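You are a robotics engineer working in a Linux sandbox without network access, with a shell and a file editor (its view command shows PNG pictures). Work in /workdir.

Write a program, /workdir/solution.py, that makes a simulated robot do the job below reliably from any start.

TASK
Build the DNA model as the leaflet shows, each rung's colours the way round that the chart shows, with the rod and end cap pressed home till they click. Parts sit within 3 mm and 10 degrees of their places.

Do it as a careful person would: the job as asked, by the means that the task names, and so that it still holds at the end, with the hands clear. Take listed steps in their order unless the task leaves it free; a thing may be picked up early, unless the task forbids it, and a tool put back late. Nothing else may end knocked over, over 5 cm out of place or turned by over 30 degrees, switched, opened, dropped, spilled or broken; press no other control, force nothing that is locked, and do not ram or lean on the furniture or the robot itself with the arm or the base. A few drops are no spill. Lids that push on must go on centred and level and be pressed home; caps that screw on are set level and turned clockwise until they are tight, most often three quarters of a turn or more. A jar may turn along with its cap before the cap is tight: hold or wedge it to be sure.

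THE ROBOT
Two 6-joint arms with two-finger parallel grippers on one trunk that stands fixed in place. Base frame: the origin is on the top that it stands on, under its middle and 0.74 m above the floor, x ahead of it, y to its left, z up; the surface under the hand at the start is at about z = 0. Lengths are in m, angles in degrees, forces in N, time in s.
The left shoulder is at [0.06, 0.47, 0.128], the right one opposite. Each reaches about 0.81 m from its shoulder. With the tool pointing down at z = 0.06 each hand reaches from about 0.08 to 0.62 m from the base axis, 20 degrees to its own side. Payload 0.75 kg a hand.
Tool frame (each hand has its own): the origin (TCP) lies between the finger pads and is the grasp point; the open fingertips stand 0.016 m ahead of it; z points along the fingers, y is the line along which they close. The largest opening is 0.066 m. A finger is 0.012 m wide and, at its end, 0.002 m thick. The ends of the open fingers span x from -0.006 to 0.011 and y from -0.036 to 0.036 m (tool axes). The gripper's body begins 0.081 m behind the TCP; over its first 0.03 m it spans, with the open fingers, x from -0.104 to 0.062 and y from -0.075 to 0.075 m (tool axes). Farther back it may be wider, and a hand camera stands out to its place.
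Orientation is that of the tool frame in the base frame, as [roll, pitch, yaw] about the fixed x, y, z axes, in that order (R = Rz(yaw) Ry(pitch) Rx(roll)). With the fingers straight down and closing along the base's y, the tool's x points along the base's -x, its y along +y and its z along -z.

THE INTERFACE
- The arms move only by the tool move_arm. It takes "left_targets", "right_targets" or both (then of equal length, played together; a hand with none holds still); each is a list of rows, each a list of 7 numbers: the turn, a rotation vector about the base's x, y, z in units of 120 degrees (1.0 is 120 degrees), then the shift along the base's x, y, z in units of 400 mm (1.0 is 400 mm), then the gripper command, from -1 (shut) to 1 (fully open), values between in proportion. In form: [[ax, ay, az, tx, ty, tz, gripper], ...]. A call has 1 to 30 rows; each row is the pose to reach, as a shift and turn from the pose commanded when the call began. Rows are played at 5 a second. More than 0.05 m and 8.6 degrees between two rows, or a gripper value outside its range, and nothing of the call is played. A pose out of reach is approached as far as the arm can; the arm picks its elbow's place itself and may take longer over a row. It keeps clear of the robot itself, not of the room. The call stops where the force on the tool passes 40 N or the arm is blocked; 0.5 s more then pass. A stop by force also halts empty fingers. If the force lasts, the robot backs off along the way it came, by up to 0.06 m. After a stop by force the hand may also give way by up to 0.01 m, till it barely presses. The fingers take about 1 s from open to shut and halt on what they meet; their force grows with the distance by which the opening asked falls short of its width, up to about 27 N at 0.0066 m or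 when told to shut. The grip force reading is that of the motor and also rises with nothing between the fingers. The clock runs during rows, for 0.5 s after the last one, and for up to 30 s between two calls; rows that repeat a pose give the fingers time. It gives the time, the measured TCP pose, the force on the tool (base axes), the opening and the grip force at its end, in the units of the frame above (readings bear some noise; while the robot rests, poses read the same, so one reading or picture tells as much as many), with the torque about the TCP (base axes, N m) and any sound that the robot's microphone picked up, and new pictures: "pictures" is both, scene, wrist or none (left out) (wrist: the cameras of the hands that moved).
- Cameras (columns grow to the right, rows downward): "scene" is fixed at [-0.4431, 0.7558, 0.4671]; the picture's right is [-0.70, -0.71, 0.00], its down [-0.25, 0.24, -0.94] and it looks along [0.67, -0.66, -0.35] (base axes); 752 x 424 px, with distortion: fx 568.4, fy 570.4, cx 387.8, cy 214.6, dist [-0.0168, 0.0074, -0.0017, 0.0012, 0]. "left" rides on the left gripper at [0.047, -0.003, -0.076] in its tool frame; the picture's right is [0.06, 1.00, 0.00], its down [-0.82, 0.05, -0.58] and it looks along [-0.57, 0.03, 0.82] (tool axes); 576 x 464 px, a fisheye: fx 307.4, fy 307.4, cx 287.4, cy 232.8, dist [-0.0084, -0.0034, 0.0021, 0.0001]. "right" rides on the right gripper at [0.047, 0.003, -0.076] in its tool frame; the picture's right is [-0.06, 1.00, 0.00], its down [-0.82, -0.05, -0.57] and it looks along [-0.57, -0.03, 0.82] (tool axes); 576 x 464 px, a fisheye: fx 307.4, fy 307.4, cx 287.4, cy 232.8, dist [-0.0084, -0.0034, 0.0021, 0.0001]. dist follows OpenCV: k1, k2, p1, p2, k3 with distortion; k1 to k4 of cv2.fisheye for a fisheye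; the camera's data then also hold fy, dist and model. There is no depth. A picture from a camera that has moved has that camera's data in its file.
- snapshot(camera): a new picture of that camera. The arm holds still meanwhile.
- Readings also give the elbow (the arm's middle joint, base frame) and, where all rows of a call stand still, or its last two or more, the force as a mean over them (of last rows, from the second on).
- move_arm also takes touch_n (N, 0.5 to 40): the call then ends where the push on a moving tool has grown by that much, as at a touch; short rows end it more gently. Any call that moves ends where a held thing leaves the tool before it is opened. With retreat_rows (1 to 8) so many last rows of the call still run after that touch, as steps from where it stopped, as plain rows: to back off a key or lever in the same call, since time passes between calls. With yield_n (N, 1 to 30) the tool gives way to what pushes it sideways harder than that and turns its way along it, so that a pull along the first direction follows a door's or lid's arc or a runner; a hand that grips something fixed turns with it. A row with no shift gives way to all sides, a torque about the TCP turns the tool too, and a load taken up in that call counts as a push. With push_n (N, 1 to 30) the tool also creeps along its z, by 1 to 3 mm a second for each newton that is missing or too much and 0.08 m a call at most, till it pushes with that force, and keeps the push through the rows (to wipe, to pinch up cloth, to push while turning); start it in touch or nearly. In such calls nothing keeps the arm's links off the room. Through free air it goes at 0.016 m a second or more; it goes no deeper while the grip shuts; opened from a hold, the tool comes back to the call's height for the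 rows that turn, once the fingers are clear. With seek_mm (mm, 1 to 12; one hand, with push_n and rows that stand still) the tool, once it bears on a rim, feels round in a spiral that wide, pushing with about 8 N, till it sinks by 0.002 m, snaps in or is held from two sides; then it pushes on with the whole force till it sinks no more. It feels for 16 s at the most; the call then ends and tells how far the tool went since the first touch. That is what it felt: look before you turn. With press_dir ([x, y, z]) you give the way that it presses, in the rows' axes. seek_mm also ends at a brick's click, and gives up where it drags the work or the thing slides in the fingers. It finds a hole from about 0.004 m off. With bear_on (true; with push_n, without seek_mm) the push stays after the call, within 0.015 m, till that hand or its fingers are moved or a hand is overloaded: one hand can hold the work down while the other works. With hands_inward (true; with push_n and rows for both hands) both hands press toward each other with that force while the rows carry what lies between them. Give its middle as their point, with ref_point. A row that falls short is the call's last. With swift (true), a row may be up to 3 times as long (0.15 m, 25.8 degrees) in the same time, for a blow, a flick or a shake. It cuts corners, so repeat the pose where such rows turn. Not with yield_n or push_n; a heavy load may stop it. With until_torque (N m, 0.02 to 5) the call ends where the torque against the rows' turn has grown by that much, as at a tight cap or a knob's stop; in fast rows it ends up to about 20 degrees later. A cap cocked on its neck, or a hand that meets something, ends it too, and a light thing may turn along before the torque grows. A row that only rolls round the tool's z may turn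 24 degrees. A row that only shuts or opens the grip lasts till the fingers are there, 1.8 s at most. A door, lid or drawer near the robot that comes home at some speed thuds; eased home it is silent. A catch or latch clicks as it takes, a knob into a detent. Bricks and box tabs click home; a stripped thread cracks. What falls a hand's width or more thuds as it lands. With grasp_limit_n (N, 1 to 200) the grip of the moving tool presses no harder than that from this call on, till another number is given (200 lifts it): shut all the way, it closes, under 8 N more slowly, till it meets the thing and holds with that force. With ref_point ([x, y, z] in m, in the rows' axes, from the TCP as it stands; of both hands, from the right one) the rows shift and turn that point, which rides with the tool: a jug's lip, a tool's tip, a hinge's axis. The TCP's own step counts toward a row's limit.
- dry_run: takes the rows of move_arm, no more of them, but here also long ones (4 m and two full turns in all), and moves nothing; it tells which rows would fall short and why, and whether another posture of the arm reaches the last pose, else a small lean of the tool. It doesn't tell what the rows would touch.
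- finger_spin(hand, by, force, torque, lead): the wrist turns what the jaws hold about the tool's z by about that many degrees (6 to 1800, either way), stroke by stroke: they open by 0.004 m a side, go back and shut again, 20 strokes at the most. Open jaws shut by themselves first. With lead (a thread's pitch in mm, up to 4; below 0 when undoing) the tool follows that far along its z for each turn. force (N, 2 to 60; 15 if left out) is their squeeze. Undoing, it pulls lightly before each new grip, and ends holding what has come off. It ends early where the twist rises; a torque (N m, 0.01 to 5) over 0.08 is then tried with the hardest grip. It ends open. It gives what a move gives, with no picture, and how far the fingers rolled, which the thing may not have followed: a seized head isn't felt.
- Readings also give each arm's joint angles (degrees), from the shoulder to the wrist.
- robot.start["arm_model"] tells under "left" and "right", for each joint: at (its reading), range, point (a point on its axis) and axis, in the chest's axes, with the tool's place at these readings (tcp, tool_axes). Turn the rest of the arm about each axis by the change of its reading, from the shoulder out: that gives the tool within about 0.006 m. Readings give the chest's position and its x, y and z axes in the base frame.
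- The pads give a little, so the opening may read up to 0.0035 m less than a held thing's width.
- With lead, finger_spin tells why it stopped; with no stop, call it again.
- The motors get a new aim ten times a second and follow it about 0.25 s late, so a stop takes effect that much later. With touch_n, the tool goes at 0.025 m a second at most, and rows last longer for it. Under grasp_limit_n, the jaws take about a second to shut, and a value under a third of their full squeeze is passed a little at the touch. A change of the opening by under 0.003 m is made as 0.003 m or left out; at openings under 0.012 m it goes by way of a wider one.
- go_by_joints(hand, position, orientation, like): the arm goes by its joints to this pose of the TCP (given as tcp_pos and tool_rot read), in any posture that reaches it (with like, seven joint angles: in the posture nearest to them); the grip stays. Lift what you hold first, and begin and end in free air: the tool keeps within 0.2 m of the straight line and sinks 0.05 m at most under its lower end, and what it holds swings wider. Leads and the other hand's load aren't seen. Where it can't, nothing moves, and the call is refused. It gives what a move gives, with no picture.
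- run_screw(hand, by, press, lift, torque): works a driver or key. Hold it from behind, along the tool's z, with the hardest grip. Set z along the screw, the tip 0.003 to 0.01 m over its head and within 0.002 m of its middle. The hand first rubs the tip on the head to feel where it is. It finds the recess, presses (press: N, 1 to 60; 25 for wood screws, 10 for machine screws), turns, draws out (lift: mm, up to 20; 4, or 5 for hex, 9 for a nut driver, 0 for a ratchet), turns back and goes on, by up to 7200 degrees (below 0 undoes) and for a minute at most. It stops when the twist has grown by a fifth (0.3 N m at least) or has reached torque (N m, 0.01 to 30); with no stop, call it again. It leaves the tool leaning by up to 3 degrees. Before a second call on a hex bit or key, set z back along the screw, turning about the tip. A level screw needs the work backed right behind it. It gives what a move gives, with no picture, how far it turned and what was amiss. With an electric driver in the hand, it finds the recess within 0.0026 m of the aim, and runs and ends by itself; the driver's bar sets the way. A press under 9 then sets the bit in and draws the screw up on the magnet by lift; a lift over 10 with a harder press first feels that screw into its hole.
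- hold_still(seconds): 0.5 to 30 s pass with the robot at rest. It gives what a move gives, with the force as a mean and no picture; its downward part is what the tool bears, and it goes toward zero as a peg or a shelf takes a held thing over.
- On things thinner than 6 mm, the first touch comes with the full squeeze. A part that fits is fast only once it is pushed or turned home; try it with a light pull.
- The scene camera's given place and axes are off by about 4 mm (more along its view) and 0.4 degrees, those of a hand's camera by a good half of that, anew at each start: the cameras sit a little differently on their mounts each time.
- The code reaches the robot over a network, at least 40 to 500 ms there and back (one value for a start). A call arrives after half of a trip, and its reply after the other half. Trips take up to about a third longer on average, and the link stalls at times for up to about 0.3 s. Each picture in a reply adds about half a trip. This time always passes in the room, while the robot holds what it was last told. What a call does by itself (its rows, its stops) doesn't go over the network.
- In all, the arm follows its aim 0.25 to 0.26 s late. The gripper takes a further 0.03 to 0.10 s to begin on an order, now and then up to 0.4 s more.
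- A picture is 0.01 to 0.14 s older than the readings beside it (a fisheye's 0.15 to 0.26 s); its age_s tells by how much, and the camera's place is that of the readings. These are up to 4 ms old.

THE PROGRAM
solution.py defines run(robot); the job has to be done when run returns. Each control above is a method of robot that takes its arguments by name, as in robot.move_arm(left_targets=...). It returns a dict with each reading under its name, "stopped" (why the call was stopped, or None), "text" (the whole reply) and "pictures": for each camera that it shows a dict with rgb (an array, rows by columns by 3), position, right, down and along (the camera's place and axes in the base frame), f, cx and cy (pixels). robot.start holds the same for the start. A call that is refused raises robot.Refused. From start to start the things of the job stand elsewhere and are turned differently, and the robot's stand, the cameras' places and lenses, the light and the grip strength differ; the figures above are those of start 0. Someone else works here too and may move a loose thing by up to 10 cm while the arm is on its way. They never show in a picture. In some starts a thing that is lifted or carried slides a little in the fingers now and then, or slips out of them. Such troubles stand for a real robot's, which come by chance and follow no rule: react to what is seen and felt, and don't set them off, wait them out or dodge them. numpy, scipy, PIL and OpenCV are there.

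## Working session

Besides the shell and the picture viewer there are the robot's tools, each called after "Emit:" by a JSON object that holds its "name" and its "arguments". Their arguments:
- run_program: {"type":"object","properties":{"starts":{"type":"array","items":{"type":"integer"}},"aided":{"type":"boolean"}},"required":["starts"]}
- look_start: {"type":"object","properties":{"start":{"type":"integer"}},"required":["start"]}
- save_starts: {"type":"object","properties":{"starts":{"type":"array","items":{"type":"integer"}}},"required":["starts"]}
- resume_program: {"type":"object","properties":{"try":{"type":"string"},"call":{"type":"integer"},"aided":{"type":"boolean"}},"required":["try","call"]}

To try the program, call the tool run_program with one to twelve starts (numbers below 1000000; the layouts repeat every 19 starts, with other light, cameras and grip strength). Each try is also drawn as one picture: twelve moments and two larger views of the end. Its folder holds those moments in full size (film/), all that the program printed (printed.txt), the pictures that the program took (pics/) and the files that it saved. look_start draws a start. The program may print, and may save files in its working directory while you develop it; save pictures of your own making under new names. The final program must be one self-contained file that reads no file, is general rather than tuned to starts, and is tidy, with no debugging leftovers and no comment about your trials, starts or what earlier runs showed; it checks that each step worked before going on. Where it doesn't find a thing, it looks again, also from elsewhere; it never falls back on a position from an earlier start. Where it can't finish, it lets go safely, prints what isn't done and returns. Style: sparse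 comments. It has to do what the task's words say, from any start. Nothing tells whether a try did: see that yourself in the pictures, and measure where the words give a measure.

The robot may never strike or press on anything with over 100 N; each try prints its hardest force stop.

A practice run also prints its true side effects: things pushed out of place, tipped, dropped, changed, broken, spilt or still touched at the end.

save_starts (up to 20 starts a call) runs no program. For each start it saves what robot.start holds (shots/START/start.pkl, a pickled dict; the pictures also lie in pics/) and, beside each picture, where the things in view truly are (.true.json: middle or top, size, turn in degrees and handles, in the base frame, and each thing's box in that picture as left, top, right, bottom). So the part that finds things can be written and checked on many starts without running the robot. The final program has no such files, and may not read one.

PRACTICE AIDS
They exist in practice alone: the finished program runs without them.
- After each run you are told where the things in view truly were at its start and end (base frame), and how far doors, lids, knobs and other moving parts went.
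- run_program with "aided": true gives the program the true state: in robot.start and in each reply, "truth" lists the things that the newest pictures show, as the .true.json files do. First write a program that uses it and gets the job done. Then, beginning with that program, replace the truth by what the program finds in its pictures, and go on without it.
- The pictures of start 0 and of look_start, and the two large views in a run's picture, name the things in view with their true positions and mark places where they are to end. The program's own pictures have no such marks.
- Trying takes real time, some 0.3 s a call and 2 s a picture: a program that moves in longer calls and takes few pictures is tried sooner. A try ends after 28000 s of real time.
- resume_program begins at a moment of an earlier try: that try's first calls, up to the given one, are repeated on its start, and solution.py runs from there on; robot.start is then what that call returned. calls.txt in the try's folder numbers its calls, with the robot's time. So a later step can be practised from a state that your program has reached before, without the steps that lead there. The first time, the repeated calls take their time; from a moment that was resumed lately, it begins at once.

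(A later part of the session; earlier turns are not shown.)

```bash
cd /workdir; cat src/c_vision.py src/d_calib.py
```

```text
# ---------------------------------------------------------------- pictures

# Corners of one finger's hull, y from its inner face.
FINGER = np.array([(s * x, y, z) for s in (1, -1) for x, y, z in (
    (5.3, 0, 16), (5.3, 2, 16), (23, 20, -34), (29, 1, -52), (31, 20, -56), (24, 2, -90), (24, 20, -90))]) * MM
FINGER[:, 0] += 2.6 * MM

# How far a fit may shift and turn a thing from where it is expected, in its own axes.
UNSURE = np.r_[10 * MM, 10 * MM, .3 * MM, .1 * DEG, .1 * DEG, 10 * DEG]
STANDING = np.r_[10 * MM, 10 * MM, 1 * MM, .1 * DEG, .1 * DEG, 10 * DEG]
ANY_WAY = np.r_[4 * MM, 4 * MM, 2 * MM, 8 * DEG, 8 * DEG, 10 * DEG]
HALF_TURN = np.arange(-90, 90, 2) * DEG


def picture_pose(picture):
    u, _, v = np.linalg.svd(np.array([picture['right'], picture['down'], picture['along']]).T)
    return pose(u @ v, picture['position'])


class View:
    """A hand camera's picture with its place."""

    def __init__(self, picture, geometry, opening):
        self.geometry, self.opening = geometry, opening
        self.q = ik(geometry.side, picture_pose(picture) @ inv(geometry.nominal))
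        self.play = np.zeros(6)
        self.focal = np.array([picture['f'], picture['fy']])
        self.centre, self.lens = np.array([picture['cx'], picture['cy']]), np.array(picture['dist'])
        self.rgb = picture['rgb'].astype(np.float32)
        self.linear = (self.rgb / 255) ** 2.2
        self.prepare()

    def prepare(self):
        self.T = self.geometry.camera(self.q) @ twist(self.play)
        self.free = self.open_area()
        self.table = self.table_colour()
        self.masks = self.colour_masks()

    @property
    def eye(self):
        return self.T[:3, 3]

    def stretch(self, t):
        return np.polyval(np.r_[self.lens[3::-1], 1], t * t)

    def pixel(self, Q):
        r = np.maximum(norm(Q[..., :2]), 1e-12)
        t = np.arctan2(r, Q[..., 2])
        return self.centre + self.focal * Q[..., :2] * (t * self.stretch(t) / r)[..., None]

    def project(self, P):
        return self.pixel(move(inv(self.T), P))

    def ray(self, uv):
        x = (np.asarray(uv, float) - self.centre) / self.focal
        t = r = np.maximum(norm(x), 1e-9)
        for _ in range(3):
            t = r / self.stretch(t)
        return np.concatenate([x * (np.sin(t) / r)[..., None], np.cos(t)[..., None]], -1) @ self.T[:3, :3].T

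    def on_level(self, uv, z):
        d = self.ray(uv)
        return self.eye + d * ((z - self.eye[2]) / np.minimum(d[..., 2], -1e-3))[..., None]

    @staticmethod
    def sample(image, uv):
        grid = np.asarray(uv, np.float32).reshape(-1, uv.shape[-2], 2)
        return cv2.remap(image, grid, None, cv2.INTER_LINEAR).reshape(uv.shape[:-1] + image.shape[2:])

    def shows(self, P):
        return self.sample(self.free, self.project(P)) > .99

    def hides(self, things, P):
        return (cast(things, self.eye, unit(P - self.eye))[0] < norm(P - self.eye)).any()

    def open_area(self):
        """The part of the picture that the fingers leave free."""
        rows, cols = np.indices(self.rgb.shape[:2])
        fingers = np.zeros(rows.shape, np.uint8)
        f = np.linspace(0, 1, 12)[:, None, None, None]
        for s in (1, -1):
            Q = move(inv(self.geometry.mount()), (FINGER + (0, self.opening / 2, 0)) * (1, s, 1))
            uv = self.pixel(Q[:, None] * f + Q * (1 - f)).reshape(-1, 2)
            cv2.fillConvexPoly(fingers, cv2.convexHull(np.round(uv).astype(np.int32)), 1)
        free = (fingers == 0) & (np.hypot(cols - self.centre[0], rows - self.centre[1]) < 328) & (rows < 440)
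        return cv2.erode(free.astype(np.float32), np.ones((7, 7)), borderValue=0)

    def table_colour(self):
        uv = np.mgrid[4:self.rgb.shape[1]:8, 4:self.rgb.shape[0]:8].reshape(2, -1).T
        uv = uv[self.free[uv[:, 1], uv[:, 0]] > 0]
        P, colours = self.on_level(uv, 0), self.rgb[uv[:, 1], uv[:, 0]]
        inside = (np.abs(P[:, 0] - .24) < .19) & (np.abs(P[:, 1]) < .55)
        colours = colours[inside] if inside.sum() > 60 else colours
        return np.median(colours[colours[:, 1] >= np.percentile(colours[:, 1], 40)], 0)

    def colour_masks(self):
        soft = cv2.GaussianBlur(self.rgb, (0, 0), .8) / (self.table * np.float32([.97, 1, 1.12]))
        h, s, v = cv2.split(cv2.cvtColor(soft, cv2.COLOR_RGB2HSV))
        found = dict(red=(s > .28) & ((h < 12) | (h > 340)), green=(s > .2) & (h > 105) & (h < 160),
                     blue=(s > .28) & (h > 213) & (h < 245), yellow=(s > .42) & (h > 39) & (h < 60),
                     foot=(s > .14) & (h > 185) & (h < 213) & (v < .85), dark=(v < .58) & (s < .22),
                     orange=(s > .36) & (h > 13) & (h < 28), wood=(s > .3) & (h > 26) & (h < 38),
                     bare=(s > .08) & (s < .26) & (h > 36) & (h < 62) & (v > .55))
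        return {name: mask.astype(np.uint8) * (self.free > 0) for name, mask in found.items()}

    def share(self, colour, P):
        """How many of the points in sight have a colour; None where most are out of sight."""
        seen = self.shows(P)
        return self.sample(self.masks[colour], self.project(P))[seen].mean() if seen.mean() > .6 else None

    def blobs(self, colour, z, least, most):
        """Whole patches of a colour within a range of areas (square mm): outline at height z and middle pixel."""
        inner = cv2.erode(self.free, np.ones((3, 3)))
        for contour in cv2.findContours(self.masks[colour], cv2.RETR_EXTERNAL, cv2.CHAIN_APPROX_NONE)[0]:
            uv, moments = contour[:, 0], cv2.moments(cv2.convexHull(contour))
            if moments['m00'] > 25 and inner[uv[:, 1], uv[:, 0]].mean() > .9:
                rim = self.on_level(uv, z)[:, :2].astype(np.float32)
                if least < cv2.contourArea(cv2.convexHull(rim)) / MM ** 2 < most:
                    yield rim, np.array([moments['m10'], moments['m01']]) / moments['m00']

    def spot(self, missing=()):
        """Loose parts on the table, roughly placed, each with points of it and their pixels."""
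        found = []
        for kind, other in PAIRS.items():
            ends = [[uv for _, uv in self.blobs(c, 9 * MM, 230, 1300)] for c in (kind, other)]
            for pair in (np.array([u, v]) for u in ends[0] for v in ends[1]):
                A, B = self.on_level(pair, 9 * MM)
                T = pose(rz(np.arctan2(*(A - B)[1::-1])), (A + B) / 2 * (1, 1, 0))
                if 46 * MM < norm(A - B) < 66 * MM and (kind in missing or self.has_beads(T, norm(A - B) / (56 * MM))):
                    found.append((Thing(kind, T), np.array([(28, 0, 9), (-28, 0, 9)]) * MM, pair))
        for kind, colour, z, least, most in (('spacer', 'dark', 8, 500, 1250), ('cap', 'orange', 11, 330, 1150)):
            strict, grounds = (.75, ('bare', 'foot')) if kind in missing else (1, ('bare',))
            for rim, uv in self.blobs(colour, z * MM, least * strict, most):
                p, (width, length) = self.on_level(uv, z * MM), np.sort(cv2.minAreaRect(rim)[1])
                solid = cv2.contourArea(rim) > .85 * cv2.contourArea(cv2.convexHull(rim))
                alone = sum(self.share(ground, p + CIRCLE * (length / 2 + 6 * MM)) or 0 for ground in grounds) > .5
                if solid and alone and width > strict * max(20 * MM, length / 1.8):
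                    found.append((Thing(kind, shift(*p[:2])), np.array([(0, 0, z * MM)]), uv[None]))
        return [f for f in found if -.1 < f[0].p[0] < .62 and abs(f[0].p[1]) < .65]

    def has_beads(self, T, scale):
        """Tells a real rung from a printed one or a chance pair by its hole and dark beads."""
        beads = (move(T, np.array([s * 47.5 * scale, s * 15.5 * scale, 16]) * MM + 3 * MM * CIRCLE) for s in (1, -1))
        shares = [share for share in (self.share('dark', bead) for bead in beads) if share is not None]
        return min(shares, default=0) > .25 and (self.share('dark', move(T, (0, 0, .014) + .004 * CIRCLE)) or 0) > .1

    def lacks(self, thing):
        """Whether a loose part's place is in plain sight and the part is not there."""
        return any((self.share('bare', P) or 0) > .6 for _, P in thing.marks())

    def bears_out(self, thing):
        """Whether a loose part's colours show where they should."""
        shares = [self.share(tint, P) for tint, P in thing.marks()]
        return min((share for share in shares if share is not None), default=0) > .3

    def mismatch(self, scene, centre, radius):
        """How unlike the picture a scene looks round a point."""
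        across = np.mgrid[-1:1:60j, -1:1:60j, :1].reshape(3, -1).T
        P = centre + radius * across[norm(across) < 1] @ self.T[:3, :3].T
        P = P[self.shows(P)]
        if not len(P):
            return 1
        seen = self.sample(self.rgb, self.project(P)) / self.table
        d = np.log((seen + .1) / (cast(scene, self.eye, unit(P - self.eye))[1] + .1))
        light = d.mean(1)
        return np.minimum(norm(d - light[:, None]) + .5 * np.abs(light), .5).mean()

    def edges(self, thing, scene, reach):
        """Matches a thing's outline: its points, their normals and pixels in the picture, weights, number sought."""
        P, ways = outline(thing.shape, move(inv(thing.T), self.eye))
        W = move(thing.T, P)
        uv = self.project(W)
        t = unit(self.project(move(thing.T, P + 1e-4 * ways)) - uv)
        n = t[:, ::-1] * (1, -1)
        rays = self.ray(uv + np.array([0, 1.2, -1.2, 2.8, -2.8])[:, None, None] * n).reshape(-1, 3)
        depth, colour = cast(scene, self.eye, rays)
        colour = colour.reshape(5, -1, 3)
        step = (colour[1] - colour[2]) * self.table
        size = norm(step)
        good = (depth[:len(P)] > norm(W - self.eye) - 1.2 * MM) & (size > .07 * norm(self.table)) & self.shows(W)
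        good &= norm(colour[1] - colour[3]) + norm(colour[2] - colour[4]) < .05
        P, uv, t, n, step, size = (a[good] for a in (P, uv, t, n, step, size))
        if not len(P):
            return P, n, uv, size, 0

        def profile(image, s):
            across = uv[:, None] + n[:, None] * s[..., None]
            return sum(self.sample(image, across + k * t[:, None]) for k in (-1, 0, 1)) / 3

        s = np.arange(-reach - 1.5, reach + 1.6, .5)
        values = profile(self.rgb, s)
        slope, s = values[:, 4:] - values[:, :-4], s[2:-2]
        g = np.einsum('nsc,nc->ns', slope, unit(step))
        g *= np.clip(g / (norm(slope) + 1e-6), 0, 1) ** 2
        peaks = (g[:, 1:-1] >= g[:, :-2]) & (g[:, 1:-1] >= g[:, 2:])
        score = np.minimum(g[:, 1:-1], .6 * size[:, None]) * (1 - .5 * (s[1:-1] / reach) ** 2) * peaks
        best = score.argmax(1) + 1
        a, b, c = (g[np.arange(len(P)), best + k] for k in (-1, 0, 1))
        offset = s[best] + np.clip(.25 * (a - c) / np.minimum(a - 2 * b + c, -1e-6), -.5, .5)
        # Blur acts on light, not on pixel values: the edge lies where the light is halfway.
        light = profile(self.linear, offset[:, None] + np.linspace(-2.5, 2.5, 11))
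        light -= light[:, :2].mean(1, keepdims=True)
        span = light[:, -2:].mean(1)
        risen = np.einsum('nsc,nc->n', light[:, 1:-1], span) / 9 / (norm(span) ** 2 + 1e-9)
        offset += np.clip((.5 - risen) * 4.5, -1, 1)
        found = uv + n * offset[:, None]
        good = (score.max(1) > 0) & (b > np.maximum(.15 * size, 3)) & (self.sample(self.free, found) > .5)
        return P[good], n[good], found[good], np.clip(b / 25, .3, 1)[good], len(P)

    def misfit(self, T, P, n, found):
        """Pixel errors of points on a thing at T, and their slopes for a small motion in the camera's frame."""
        Q = move(inv(self.T) @ T, P)
        uv = self.pixel(Q)
        g = ((self.pixel(Q + 1e-6 * np.eye(3)[:, None]) - uv) * n).sum(-1).T / 1e-6
        return ((uv - found) * n).sum(1), np.c_[g, np.cross(Q, g)]


def carry_over(T):
    """Turns a small motion in a thing's frame into one in the frame that T is given in."""
    R = T[:3, :3]
    return np.block([[R, np.cross(T[:3, 3], R.T).T], [np.zeros((3, 3)), R]])


def put(group, T):
    """Moves things as one body so that the first comes to T."""
    motion = T @ np.linalg.inv(group[0].T)
    for thing in group:
        thing.T = motion @ thing.T


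def fit(views, group, scene, spread, reaches=(10, 7, 4, 2.5, 2), frame=None):
    """Moves things as one body onto their outlines. Gives the share of edges that match, and their number."""
    lead, scene = group[0], [t for t in scene if t not in group] + group
    start = frame = lead.T if frame is None else frame
    within = inv(frame) @ lead.T
    prior = np.diag((spread * np.r_[[1] * 5, .001 if lead.kind in ROUND else 1]) ** -2)
    for reach in reaches:
        links = [(v, t, *v.edges(t, scene, reach)) for v in views for t in group if t.kind != 'rod' or t is lead]
        for _ in range(4):
            H, b, matched = prior.copy(), prior @ untwist(inv(start) @ frame), 0
            for view, thing, P, n, found, weight, _ in links:
                r, J = view.misfit(thing.T, P, n, found)
                J = J @ carry_over(inv(view.T) @ frame)
                weight = weight / (1 + (r / (.2 * reach + .3)) ** 2)
                H, b = H + J.T @ (J * weight[:, None]), b + J.T @ (weight * r)
                matched += int((np.abs(r) < 1.2).sum())
            frame = frame @ twist(-np.linalg.solve(H, b))
            put(group, frame @ within)
    return matched / max(sum(link[-1] for link in links), 1), matched


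def match_face(view, T, scene, marks):
    """How well marks on the upper face of a spacer at T match the picture, for each of the turns in HALF_TURN."""
    P = np.dstack([*np.mgrid[-13:13.1:.4, -13:13.1:.4], np.full((66, 66), 16)]) * MM
    ring, P = np.abs(norm(P[..., :2]) - 9.7 * MM) < 3.1 * MM, move(T, P)
    rays = unit(P - view.eye).reshape(-1, 3)
    ring &= cast(scene, view.eye, rays)[0].reshape(ring.shape) > norm(P - view.eye)

    def detail(image):
        soft = [cv2.GaussianBlur(image * ring, (0, 0), s) / (cv2.GaussianBlur(ring * 1., (0, 0), s) + 1e-9) for s in (1, 6)]
        return unit((soft[0] - soft[1])[ring])

    seen = detail(np.log(view.sample(view.rgb, view.project(P)).mean(2) + 5.))
    model, scores = Thing('spacer', T), []
    model.shape = model.shape[1:] + marks
    for a in HALF_TURN:
        model.T = T @ turn(a + TEETH_TURN)
        scores.append(seen @ detail(cast([model], view.eye, rays)[1][:, 1].reshape(ring.shape)))
    return np.array(scores)


def find_teeth(view, spacer, scene):
    """Turns the spacer to where its two teeth show. Tells whether they show clearly."""
    scores = match_face(view, spacer.T, [t for t in scene if t is not spacer], TEETH)
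    k = scores.argmax()
    clear = scores[k] > np.roll(scores, -k)[12:-11].max() + .12
    print('   teeth', round(HALF_TURN[k] / DEG), round(scores[k], 2), round(np.roll(scores, -k)[12:-11].max(), 2)) #dbg
    if clear:
        spacer.T = spacer.T @ turn(HALF_TURN[k])
    return clear


def settle(views, part, scene):
    """Finds how a fallen part rests, by comparing each way with the pictures. Tells whether it was seen."""
    others, rung = [t for t in scene if t is not part], part.kind in PAIRS
    rests = [UPRIGHT, OVERTURNED] + (ON_EDGE if rung else [turn(a * DEG) @ LYING for a in range(0, 360, 15)])
    trials = [Thing(part.kind, on_table(part.T @ shift(*MIDDLE)) @ rest) for rest in rests]
    costs, shares, grooved = np.array([-.004 * trial.T[:3, 2] @ part.laid for trial in trials]), np.zeros(len(rests)), 0
    for view in views:
        for k, trial in enumerate(trials):
            shares[k] += fit([view], [trial], others, ANY_WAY if rung else UNSURE, (14, 9, 5, 3, 2), shift(*trial.middle))[0]
            costs[k] += view.mismatch(others + [trial], part.middle, .06 if rung else .025)
        if part.kind == 'spacer':
            groove, teeth = (match_face(view, trials[0].T, others, marks).max() for marks in (GROOVE, TEETH))
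            grooved += groove - teeth
    k = int(grooved > 0) if grooved and costs.argmin() < 2 else costs.argmin()
    best = trials[k]
    print('   settle', part.kind, k, round(tilt(best.T) / DEG), best.middle.round(4), round(shares[k] / max(len(views), 1), 2), round(grooved, 2), ((costs - costs.min()) * 1000).round().astype(int)) #dbg
    fit(views, [best], others, ANY_WAY if rung else UNSURE, (14, 9, 5, 3, 2), shift(*best.middle))
    flat = pose(rz(yaw(best.T) if rung else yaw(part.T)), best.middle * (1, 1, 0)) @ rests[k]
    print('      joint', best.middle.round(4), round(tilt(best.T) / DEG)) #dbg
    part.T = best.T if k == 0 and (tilt(best.T) > 5 * DEG or best.p[2] > 5 * MM) else flat
    return shares[k] > .35 * len(views)


def find_top(view, top, scene):
    """How far the rod's upper end is from a point, by contrast of any kind along its outline; None if unseen."""
    Z, a = np.array([0, 0, 1]), np.arctan2(*(view.eye - top)[1::-1])
    ring, drop = CIRCLE @ rz(a).T, np.linspace(4, 44, 12)[:, None] * MM * Z
    flanks = [rz(a + s * np.arccos(5 * MM / norm((view.eye - top)[:2])))[:, 0] * 5 * MM - drop for s in (1, -1)]
    P = top + np.vstack([2.95 * MM * ring, 5 * MM * ring[4:13] - 2.2 * MM * Z, *flanks])
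    ways = np.vstack([np.cross(ring, Z), np.cross(ring[4:13], Z), [Z] * 24])
    weight = view.shows(P) * (cast(scene, view.eye, unit(P - view.eye))[0] > norm(P - view.eye))
    weight = weight * np.repeat((1, 1.5, .7), (16, 9, 24))
    t = unit(view.project(P + 1e-4 * ways) - view.project(P))
    offsets = np.mgrid[-7:7.1:.25, -7:7.1:.25, :1].reshape(3, -1).T * MM
    uv, soft = view.project(P + offsets[:, None]), cv2.GaussianBlur(view.rgb, (0, 0), .6)
    across, along = (norm(view.sample(soft, uv + d) - view.sample(soft, uv - d)) for d in (t[:, ::-1] * (1, -1), t))
    edge = np.maximum(across - along, 0)
    score = edge / (edge + .07 * norm(view.table)) @ weight / max(weight.sum(), 25)
    score = cv2.GaussianBlur(score.reshape(57, 57), (0, 0), 1).ravel()
    best = offsets[score.argmax()]
    rival = score[norm(offsets - best) > 2 * MM].max()
    print('   top', (best / MM)[:2], round(score.max(), 2), round(rival, 2), (weight > 0).sum()) #dbg
    return best if score.max() > max(.25, 1.25 * rival) else None


# ---------------------------------------------------------------- self-calibration

PLAY = np.r_[[.3 * MM] * 3, [.08 * DEG] * 3]
SPAN = np.array([(-40, 0, 10), (0, 0, 10), (40, 0, 10)]) * MM


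def adjust(links, softness, steps=3):
    """Fits the arms' geometry and the things' places on the table to matched points in many views."""
    if not links:
        return
    views, things = (list(dict.fromkeys(link[k] for link in links)) for k in (0, 1))
    geometries = list(dict.fromkeys(view.geometry for view in views))
    sizes = [16] * len(geometries) + [6] * len(views) + [3] * len(things)
    slots = dict(zip(geometries + views + things, np.split(np.arange(sum(sizes)), np.cumsum(sizes))))
    prior = np.concatenate([g.spread for g in geometries] + [PLAY] * len(views) + [(.1, .1, 1)] * len(things)) ** -2
    for _ in range(steps):
        state = np.concatenate([g.x - g.guess for g in geometries] + [v.play for v in views] + [np.zeros(3 * len(things))])
        H, b = np.diag(prior), prior * state
        slopes = {}
        for view in views:
            C = view.geometry.camera(view.q)
            slopes[view] = np.array([untwist(inv(view.geometry.camera(view.q, d)) @ C) for d in np.eye(16) * 1e-5]).T / 1e-5
        for view, thing, P, n, found, weight in links:
            r, J = view.misfit(thing.T, P, n, found)
            J = np.c_[J @ slopes[view], -J, J @ carry_over(inv(view.T) @ thing.T)[:, (0, 1, 5)]]
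            weight = weight / (1 + (r / softness) ** 2)
            at = np.r_[slots[view.geometry], slots[view], slots[thing]]
            H[np.ix_(at, at)] += J.T @ (J * weight[:, None])
            b[at] += J.T @ (weight * r)
        x = -np.linalg.solve(H, b)
        for geometry in geometries:
            geometry.x = geometry.x + x[slots[geometry]]
        for view in views:
            view.play = view.play + x[slots[view]]
            view.T = view.geometry.camera(view.q) @ twist(view.play)
        for thing in things:
            dx, dy, da = x[slots[thing]]
            thing.T = thing.T @ pose(rz(da), (dx, dy, 0))


def alike(a, b, distance, angle=15 * DEG):
    """Whether two sightings may be one thing."""
    turned = abs(wrap(yaw(a.T) - yaw(b.T), 2 * np.pi if a.kind in PAIRS else np.pi))
    return a.kind == b.kind and norm(a.p - b.p) < distance and (turned < angle or a.kind in ('spacer', 'cap'))


def pair_up(new, known, motions, distance):
    """Of several motions takes the one that lays most new things on known ones, and gives those pairs."""
    best, best_score = {}, 0
    for M, cost in motions:
        pairs, score = {}, -cost
        for thing in new:
            moved = Thing(thing.kind, M @ thing.T)
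            near = [k for k in known if alike(moved, k, distance)]
            if near:
                pairs[thing] = min(near, key=lambda k: norm(k.p - moved.p))
                score += 1 - .5 * norm(pairs[thing].p - moved.p) / distance
        if score > best_score:
            best, best_score = pairs, score
    return best


def chart_one_side(views):
    """Strings one arm's views together by the things that they share."""
    things, links = [], []
    for view in views:
        view.prepare()
        sightings = view.spot()
        new = [s[0] for s in sightings]
        steps = [k.p - t.p for t in new for k in things if alike(t, k, .05)] + [np.zeros(3)]
        pairs = pair_up(new, things, [(shift(*d), norm(d) / .07) for d in steps], .022)
        for thing, P, uv in sightings:
            if thing not in pairs:
                things.append(thing)
            weight = np.full(2 * len(P), .3 if thing.kind in PAIRS else .03)
            links.append((view, pairs.get(thing, thing), P.repeat(2, 0), np.tile(np.eye(2), (len(P), 1)), uv.repeat(2, 0), weight))
        for softness in (20, 4):
            adjust(links, softness, 2)
    return links


def find_mount(views):
    """Places a camera on its hand by the corners of the open fingertips."""
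    view, geometry = views[0], views[0].geometry
    light = np.max([v.linear[..., 1] / (v.table[1] / 255) ** 2.2 for v in views], 0)
    tips = move(inv(geometry.nominal), [(8 * MM, s * view.opening / 2, 16 * MM) for s in (-1, 1)])
    corners = []
    for s, guess in zip((-1, 1), view.pixel(tips)):
        grid = guess + np.mgrid[-24:24:.25, -24:24:.25].transpose(1, 2, 0)
        patch = view.sample(light, grid)
        dark = grid[patch < np.percentile(patch, (3, 60)).mean()]
        reach = dark @ (-s * .6, -.8)
        corners.append(dark[reach > reach.max() - .3].mean(0))
    x = np.zeros(3)
    for _ in range(4):
        error = (view.pixel(tips - x) - corners).ravel()
        slope = np.array([(view.pixel(tips - x - d) - corners).ravel() - error for d in np.eye(3) * 1e-5]).T / 1e-5
        x -= np.linalg.lstsq(slope, error, rcond=None)[0]
    if np.abs(error).max() < 1.5 and norm(x) < 12 * MM:
        geometry.guess[10:13] = geometry.x[10:13] = x
        geometry.spread[10:13] = .5 * MM


def calibrate_roughly(views):
    """Finds both arms' geometry from where the parts appear in the survey pictures. Gives the parts."""
    left, right = (chart_one_side([v for v in views if v.geometry.side == side]) for side in SIDES)
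    if not left or not right:
        raise Trouble('no parts in sight')

    def swing(side, a):
        return shift(*shoulder(side)) @ turn(a) @ shift(*-shoulder(side))

    angles = np.arange(-6, 6.1, 1.5) * DEG
    motions = [(swing('left', -a) @ swing('right', b), np.hypot(a, b) * 5) for a in angles for b in angles]
    pairs = pair_up(*(list(dict.fromkeys(link[1] for link in links)) for links in (right, left)), motions, .02)
    links = left + [(view, pairs.get(thing, thing), *rest) for view, thing, *rest in right]
    for softness in (40, 10, 3):
        adjust(links, softness)
    things = []
    for _, thing, *_ in links:
        if not any(alike(thing, other, .02) for other in things):
            things.append(thing)
    for view in views:
        view.prepare()
    return things


def calibrate_finely(views, things):
    for reach in (5, 3, 2):
        links = []
        for view in views:
            for thing in things:
                if thing.kind in (*PAIRS, 'foot') and norm(thing.p - view.eye) < .48 and view.shows(move(thing.T, SPAN)).any():
                    *match, sought = view.edges(thing, things, reach)
                    r = view.misfit(thing.T, *match[:3])[0]
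                    if (np.abs(r) < .6 * reach).sum() > max(.5 * sought, 12):
                        links.append((view, thing, *match[:3], match[3] * min(1, 30 / len(r)) ** .5))
        adjust(links, .15 * reach + .3)
    print('calibration', len(links), np.median(np.abs(np.concatenate([l[0].misfit(l[1].T, *l[2:5])[0] for l in links])))) #dbg
```

```bash
cd /workdir; cat src/e_room.py src/f_arm.py
```

```text
# ---------------------------------------------------------------- the map of the table

CELL, CORNER, CELLS = 4 * MM, np.array([-.3, -.8]), (300, 400)
GRID = np.dstack([*(np.indices(CELLS) * CELL + CORNER[:, None, None]), np.zeros(CELLS)])


def cell(P):
    index = np.clip(np.rint((P[..., :2] - CORNER) / CELL).astype(int), 0, np.array(CELLS) - 1)
    return index[..., 0], index[..., 1]


def disc(radius):
    return cv2.getStructuringElement(cv2.MORPH_ELLIPSE, (2 * round(radius / CELL) + 1,) * 2)


def mosaic(views, colour, z):
    """Seen from above: how often each cell shows a colour at height z, and whether it was in sight."""
    total, weight = np.zeros(CELLS), np.zeros(CELLS)
    for view in views:
        P = GRID + (0, 0, z)
        uv = view.project(P)
        w = unit(view.eye - P)[..., 2] ** 8
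        total += w * view.sample(view.masks[colour], uv)
        weight += w * view.sample(view.free, uv)
    return total / (weight + 1e-9), weight > .01


def relief(things):
    heights, tops = np.zeros(CELLS, np.float32), []
    for thing in things:
        for form, size, _ in thing.shape:
            if form == 'box':
                P = size.reshape(2, 3)[np.array(list(np.ndindex(2, 2, 2))), range(3)]
            elif form == 'ball':
                P = size[:3] + size[3] * (CIRCLE - DOWN) @ thing.T[:3, :3]
            else:
                P = np.vstack([size[0] * CIRCLE + (0, 0, z) for z in size[1:]])
            tops.append(move(thing.T, P))
    for P in sorted(tops, key=lambda P: P[:, 2].max()):
        cv2.fillConvexPoly(heights, cv2.convexHull(np.array(cell(P), np.int32).T[:, ::-1].copy()), float(P[:, 2].max()))
    return heights


def robot_relief():
    """The arms' bases, and the mast that leans back from the origin."""
    x, y = GRID[..., 0], GRID[..., 1]
    bases, mast = np.hypot(x - .06, np.abs(y) - .47), np.hypot(x, y)
    parts = ((bases < .11, .02), (bases < .068, .085), (bases < .046, .17), (mast < .053, .045), (mast < .046, .07),
             (mast < .035, .105), ((np.abs(y) < .022) & (x < .02), .1 + 3 * (.02 - x)))
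    return np.max([where * height for where, height in parts], 0).astype(np.float32)


def keep_turn(group, before):
    """Takes back a small turn on the spot of a model with rungs, as that comes from their play and not from the foot."""
    far, turned = apart(before, group[0].T)
    if any(t.kind in PAIRS for t in group[1:]) and far < 8 * MM and turned < 12 * DEG:
        put(group, pose(before[:3, :3], group[0].p))


class Room:
    """What is known of the table and the things on it."""

    def __init__(self):
        self.things, self.model, self.stored, self.wall = [], [], [], -1
        self.table, self.fixed = np.ones(CELLS, bool), np.zeros(CELLS, np.float32)

    def of(self, *kinds):
        return [t for t in self.things if t.kind in kinds and t not in self.model]

    def about(self):
        """The loose parts that lie about."""
        return [t for t in self.of(*LOOSE) if t.middle[2] < 35 * MM]

    def find_ground(self, views):
        """Finds the bare table, and from it the boards that lean behind it and the wall."""
        x, y = GRID[..., 0], GRID[..., 1]
        share, seen = mosaic(views, 'bare', 0)
        bare = cv2.morphologyEx((share > .5).astype(np.uint8), cv2.MORPH_OPEN, disc(8 * MM))
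        bare[(x < .38) & (cv2.dilate(relief(self.things), disc(12 * MM)) > 0)] = 1
        bare = cv2.morphologyEx(bare, cv2.MORPH_CLOSE, disc(40 * MM))
        labels = ndimage.label(bare)[0]
        self.table = ndimage.binary_fill_holes(labels == np.bincount(labels[labels > 0]).argmax())
        edge = ndimage.minimum_filter1d(np.where(~self.table & (x > .38), x, 1).min(0), 7)
        self.fixed = np.clip(1.4 * (x - edge + CELL), 0, .27).astype(np.float32)
        self.wall = np.percentile(np.where(self.table, y, 0).min(1)[(x[:, 0] > .28) & (x[:, 0] < .45)], 80)
        self.fixed[y < self.wall - CELL] = 1
        print('wall', self.wall) #dbg
        self.fixed = np.maximum(self.fixed, robot_relief())

    def heights(self, margin, skip=()):
        return cv2.dilate(np.maximum(self.fixed, relief(t for t in self.things if t not in skip)), disc(margin))

    def locate(self, kind, views):
        """Finds the foot or the holder by its colour, and carries along what stands in it."""
        colour, z, half, group = dict(foot=('foot', 8 * MM, (75 * MM, 55 * MM), self.model),
                                      holder=('wood', 18 * MM, (73 * MM, 28 * MM), self.stored))[kind]
        (own, _), (bare, _) = mosaic(views, colour, z), mosaic(views, 'bare', z)
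        own, bare = (own * self.table).astype(np.float32), bare.astype(np.float32)
        offsets, best = np.mgrid[-28:29, -28:29].transpose(1, 2, 0) * CELL, (0, None)
        for a in np.arange(0, 180, 3) * DEG:
            beyond = (np.abs(offsets @ rz(a)[:2, :2]) - half).max(-1)
            inside, around = np.float32(beyond < 0), np.float32((beyond >= 0) & (beyond < 12 * MM))
            score = (cv2.filter2D(own, -1, inside - around) + cv2.filter2D(bare, -1, .3 * around - inside)) / inside.sum()
            if score.max() > best[0]:
                best = score.max(), pose(rz(a), GRID[np.unravel_index(score.argmax(), CELLS)])
        print('locate', kind, round(float(best[0]), 2)) #dbg
        if best[0] < .3:
            return
        if not group:
            group += [Thing(kind, best[1])] + [Thing(k, best[1] @ T) for k, T in IN_HOLDER.items() if kind == 'holder']
            self.things += group
        near = sorted(views, key=lambda v: norm(v.eye - best[1][:3, 3]) + 1 - v.shows(move(best[1], SPAN)).mean())[:3]
        trials = [(.4, group[0].T)]
        for a in (0, np.pi):
            put(group, best[1] @ turn(a))
            trials.append((fit(near, group, self.things, UNSURE, (8, 5, 3, 2))[0], group[0].T))
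        print('  ways', [t[0] for t in trials]) #dbg
        put(group, on_table(max(trials, key=lambda trial: trial[0])[1]))
        keep_turn(group, trials[0][1])

    def refit(self, view, group, spread, least=.4, **how):
        """Fits things that are known roughly; leaves them as they were if the picture does not bear them out."""
        before = group[0].T
        share, count = fit([view], group, self.things, spread, **how)
        show(view, group[0], share, count, before) #dbg
        keep_turn(group, before)
        if share < least or count < 8:
            put(group, before)
        return share >= least and count >= 8

    def confirm(self, view, part):
        """Finds a part from close by. A loose one that is not there is forgotten."""
        if part in self.stored:
            return self.refit(view, self.stored, UNSURE, .3)
        seen = not view.lacks(part) if tilt(part.T) > 50 * DEG else self.refit(view, [part], UNSURE, .2) and view.bears_out(part)
        if tilt(part.T) > 1: show(view, part, 0, 0, part.T) #dbg
        print('   MARKS', part.kind, [view.share(*m) for m in part.marks()]) #dbg
        if not seen:
            self.things.remove(part)
        return part in self.things

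    def update(self, view):
        """Forgets loose parts that have gone, and notes those that are new or have moved."""
        gone = [t for t in self.about() if norm(t.p - view.eye) < .45 and view.lacks(t)]
        self.things = [t for t in self.things if t not in gone]
        missing = [kind for kind in LOOSE if sum(t.kind == kind and not t.fallen for t in self.things) < LOOSE[kind]]
        for thing, _, _ in view.spot(missing):
            same = [t for t in self.about() if t.kind == thing.kind and norm(t.middle - thing.middle) < 22 * MM]
            others = [t for t in self.things if t not in same and t.kind != 'foot']
            screens = others if thing.kind in ROUND else self.model[1:] + self.stored
            if not self.table[cell(thing.p)] or norm(thing.p - view.eye) > .48 or view.hides(screens, move(thing.T, SPAN / 3)):
                continue
            if any(t.askew and not t.fallen or alike(thing, t, 5 * MM, 5 * DEG) for t in same):
                continue
            thing.fallen = same[0].fallen if same else thing.kind in missing
            if thing.fallen:
                real = not any(map(thing.overlaps, others))
            else:
                share, count = fit([view], [thing], others + self.model[:1], UNSURE, (6, 3, 2))
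                real = share > .6 and count > 20
            if real: print('   new' if not same else '   moved', thing.kind, thing.p.round(3), thing.fallen) #dbg
            if real and same:
                same[0].move_to(thing.T)
            elif real:
                self.things.append(thing)


# ---------------------------------------------------------------- the arms

OPEN = 66 * MM
STIFFNESS = np.array([110, 240, 240, 50, 50, 20])


def slack(side, q):
    """How far friction lets each joint trail its command."""
    return np.array([.27, .2 + .085 * abs(gravity(side, q)[1]), .33, .13, .1, .2]) * DEG


def borne(side, q):
    """The commanded pose that holds the joints at q against their own weight."""
    return fk(side, q - np.array([0, .17, .17, .45, .45, 0]) * DEG * gravity(side, q))


def span(a, b):
    """Roughly how far the hand goes between two postures."""
    return norm((a - b) * (.5, .5, .4, .15, .2, .1))


def steps(side, a, b, length, angle):
    """Joint angles from a to b, no step longer than given."""
    poses = [fk(side, q) for q in np.linspace(a, b, 7)]
    far, turned = np.max([apart(A, B) for A, B in zip(poses, poses[1:])], 0) * 6
    count = max(far / length, turned / angle, np.abs(b - a).max() / angle / 1.3)
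    return list(np.linspace(a, b, int(count) + 2)[1:])


class Arm:
    """Moves one arm in true coordinates, leading each joint by what its friction holds back."""

    def __init__(self, robot, side):
        self.robot, self.side = robot, side
        mount = inv(self.tool_reading(robot.start)) @ picture_pose(robot.start['pictures'][side])
        self.geometry = Geometry(side, mount)
        self.lead, self.width, self.clicked = np.zeros(6), OPEN, False
        self.held = self.hold = self.pinch = None
        self.shunned, self.wall = [], -1
        self.note(robot.start)

    def tool_reading(self, reply):
        R = Rotation.from_euler('xyz', reply[self.side + '_tool_rot'], degrees=True).as_matrix()
        return pose(R, reply[self.side + '_tcp_pos'])

    def note(self, reply):
        self.reading, self.opening = ik(self.side, self.tool_reading(reply)), reply[self.side + '_grip_width']
        self.clicked |= any(sound in str(reply.get('heard')) for sound in ('snap', 'click'))
        self.force = reply[self.side + '_wrist_force'] #dbg
        if self.held:
            self.held.T = self.T @ self.hold

    @property
    def q(self):
        return self.geometry.true(self.reading)

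    @property
    def T(self):
        return fk(self.side, self.q)

    def clearance(self, q):
        """How much nearer the hand may come to the arm's base, or the upper arm to the wall."""
        crank = shoulder(self.side) + rz(q[0]) @ ry(q[1]) @ (UPPER_ARM * (0, 0, 1))
        return min(from_base(q), crank[1] - self.wall - 50 * MM)

    def leeway(self, q):
        """The room that is left in the joints, as an angle."""
        reading = q - self.geometry.x[:6]
        return min(np.minimum(reading - Q_LOW, Q_HIGH - reading).min(), 8 * self.clearance(q))

    def command(self, aims, rest=1):
        """Plays joint aims. The lead that is left is kept whole, as the hand may bear on something."""
        last, path = self.reading + self.lead, []
        for aim in aims:
            path += steps(self.side, path[-1] if path else last, aim, 48 * MM, 8.3 * DEG)
        path += path[-1:] * rest
        while path:
            rows, base = [], borne(self.side, last)
            for last in path[:30]:
                C = borne(self.side, last)
                rows.append([*untwist(C @ inv(base))[3:] / (120 * DEG), *(C - base)[:3, 3] / .4, self.width / OPEN * 2 - 1])
            path = path[30:]
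            try:
                reply = self.robot.move_arm(**{self.side + '_targets': np.array(rows).tolist()})
            except self.robot.Refused as error:
                raise Trouble(error) from error
            self.note(reply)
            self.lead = last - self.reading
            short = any('out of reach' in key for key in reply) and span(last, self.reading) > 12 * MM
            if reply['stopped'] or short:
                print(reply['text']) #dbg
                self.lead = np.zeros(6)
                raise Trouble(reply['stopped'] or 'a pose is out of reach')

    def play(self, qs, rest=1, free=True):
        lead, last, aims, before = self.lead, self.reading, [], self.reading
        for q in map(self.geometry.read, qs):
            going, most = np.abs(q - last) > .08 * DEG, slack(self.side, q)
            lead, last = np.where(going, np.sign(q - last) * most, np.clip(lead, -most, most)), np.where(going, q, last)
            aims.append(q + lead)
        self.command(aims, rest)
        if free:
            moved = (self.reading - before) * np.sign(lead) > .25 * DEG
            self.lead = np.clip(np.where(moved, .6 * lead + .4 * self.lead, self.lead), -most, most)

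    def swing(self, q, pace=40 * MM):
        self.play(steps(self.side, self.q, q, pace, 3.3 * pace))

    def glide(self, T, pace=15 * MM, free=True):
        """Moves the tool along a straight line. Gives what is left of the way."""
        start = self.T
        far, turned = apart(start, T)
        count = int(max(far / pace, turned / (3.3 * pace))) + 1
        self.play([ik(self.side, between(start, T, (k + 1) / count)) for k in range(count)], free=free)
        print('   glide', self.side, round(far / MM), ((T - self.T)[:3, 3] / MM).round(1), round(apart(T, self.T)[1] / DEG, 2), np.round(self.force, 1), (self.lead / DEG).round(2)) #dbg
        return (T - self.T)[:3, 3]

    def creep(self, T, way, stages=(11, 7, 3.5, 0)):
        """Comes to a pose in short steps along one way, so that the joints keep turning the same way round.
        Tells whether the way was free."""
        rests = (self.glide(shift(*-way * left * MM) @ T) @ way for left in stages)
        return all(rest < 6.5 * MM or k == 0 for k, rest in enumerate(rests))

    def press(self, point, limit, give):
        """Pushes straight down with a point of the tool, ever harder, till a click or till it has sunk too far."""
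        start, trim = self.T, np.zeros(6)
        for force in np.arange(3, limit + 1, 3):
            sunk = move(start, point)[2] - move(self.T, point)[2]
            if sunk > give:
                break
            q = ik(self.side, shift(z=-sunk) @ start)
            places, axes, T = chain(self.side, q)
            torque = -force * np.cross(axes, move(T, point) - places)[:, 2]
            trim += .7 * (q - self.q)
            friction = np.clip(2 * torque, -1, 1) * slack(self.side, q)
            self.command([self.geometry.read(q) + trim + friction + torque / STIFFNESS])
            print('   press', force, ((move(self.T, point) - move(start, point)) / MM).round(1), (untwist(self.T @ inv(start))[3:] / DEG).round(1), np.round(self.force, 1), 'lead', (self.lead / DEG).round(2), 'tq', torque.round(1), self.clicked) #dbg
            if self.clicked:
                break
        self.command([self.reading])

    def grip(self, width):
        self.width = width
        self.command([self.reading + self.lead], rest=2)

    def take(self, thing):
        self.held, self.hold = thing, inv(self.T) @ thing.T

    def let_go(self):
        """Stops pushing first, so that the hand stays where it is as the fingers open."""
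        self.held = None
        self.command([self.reading])
        self.grip(self.pinch.gape)

    def look(self):
        view = View(self.robot.snapshot(camera=self.side)['pictures'][self.side], self.geometry, self.opening)
        self.lead, self.reading = self.lead + self.reading - view.q, view.q
        if self.held:
            self.held.T = self.T @ self.hold
        return view
```

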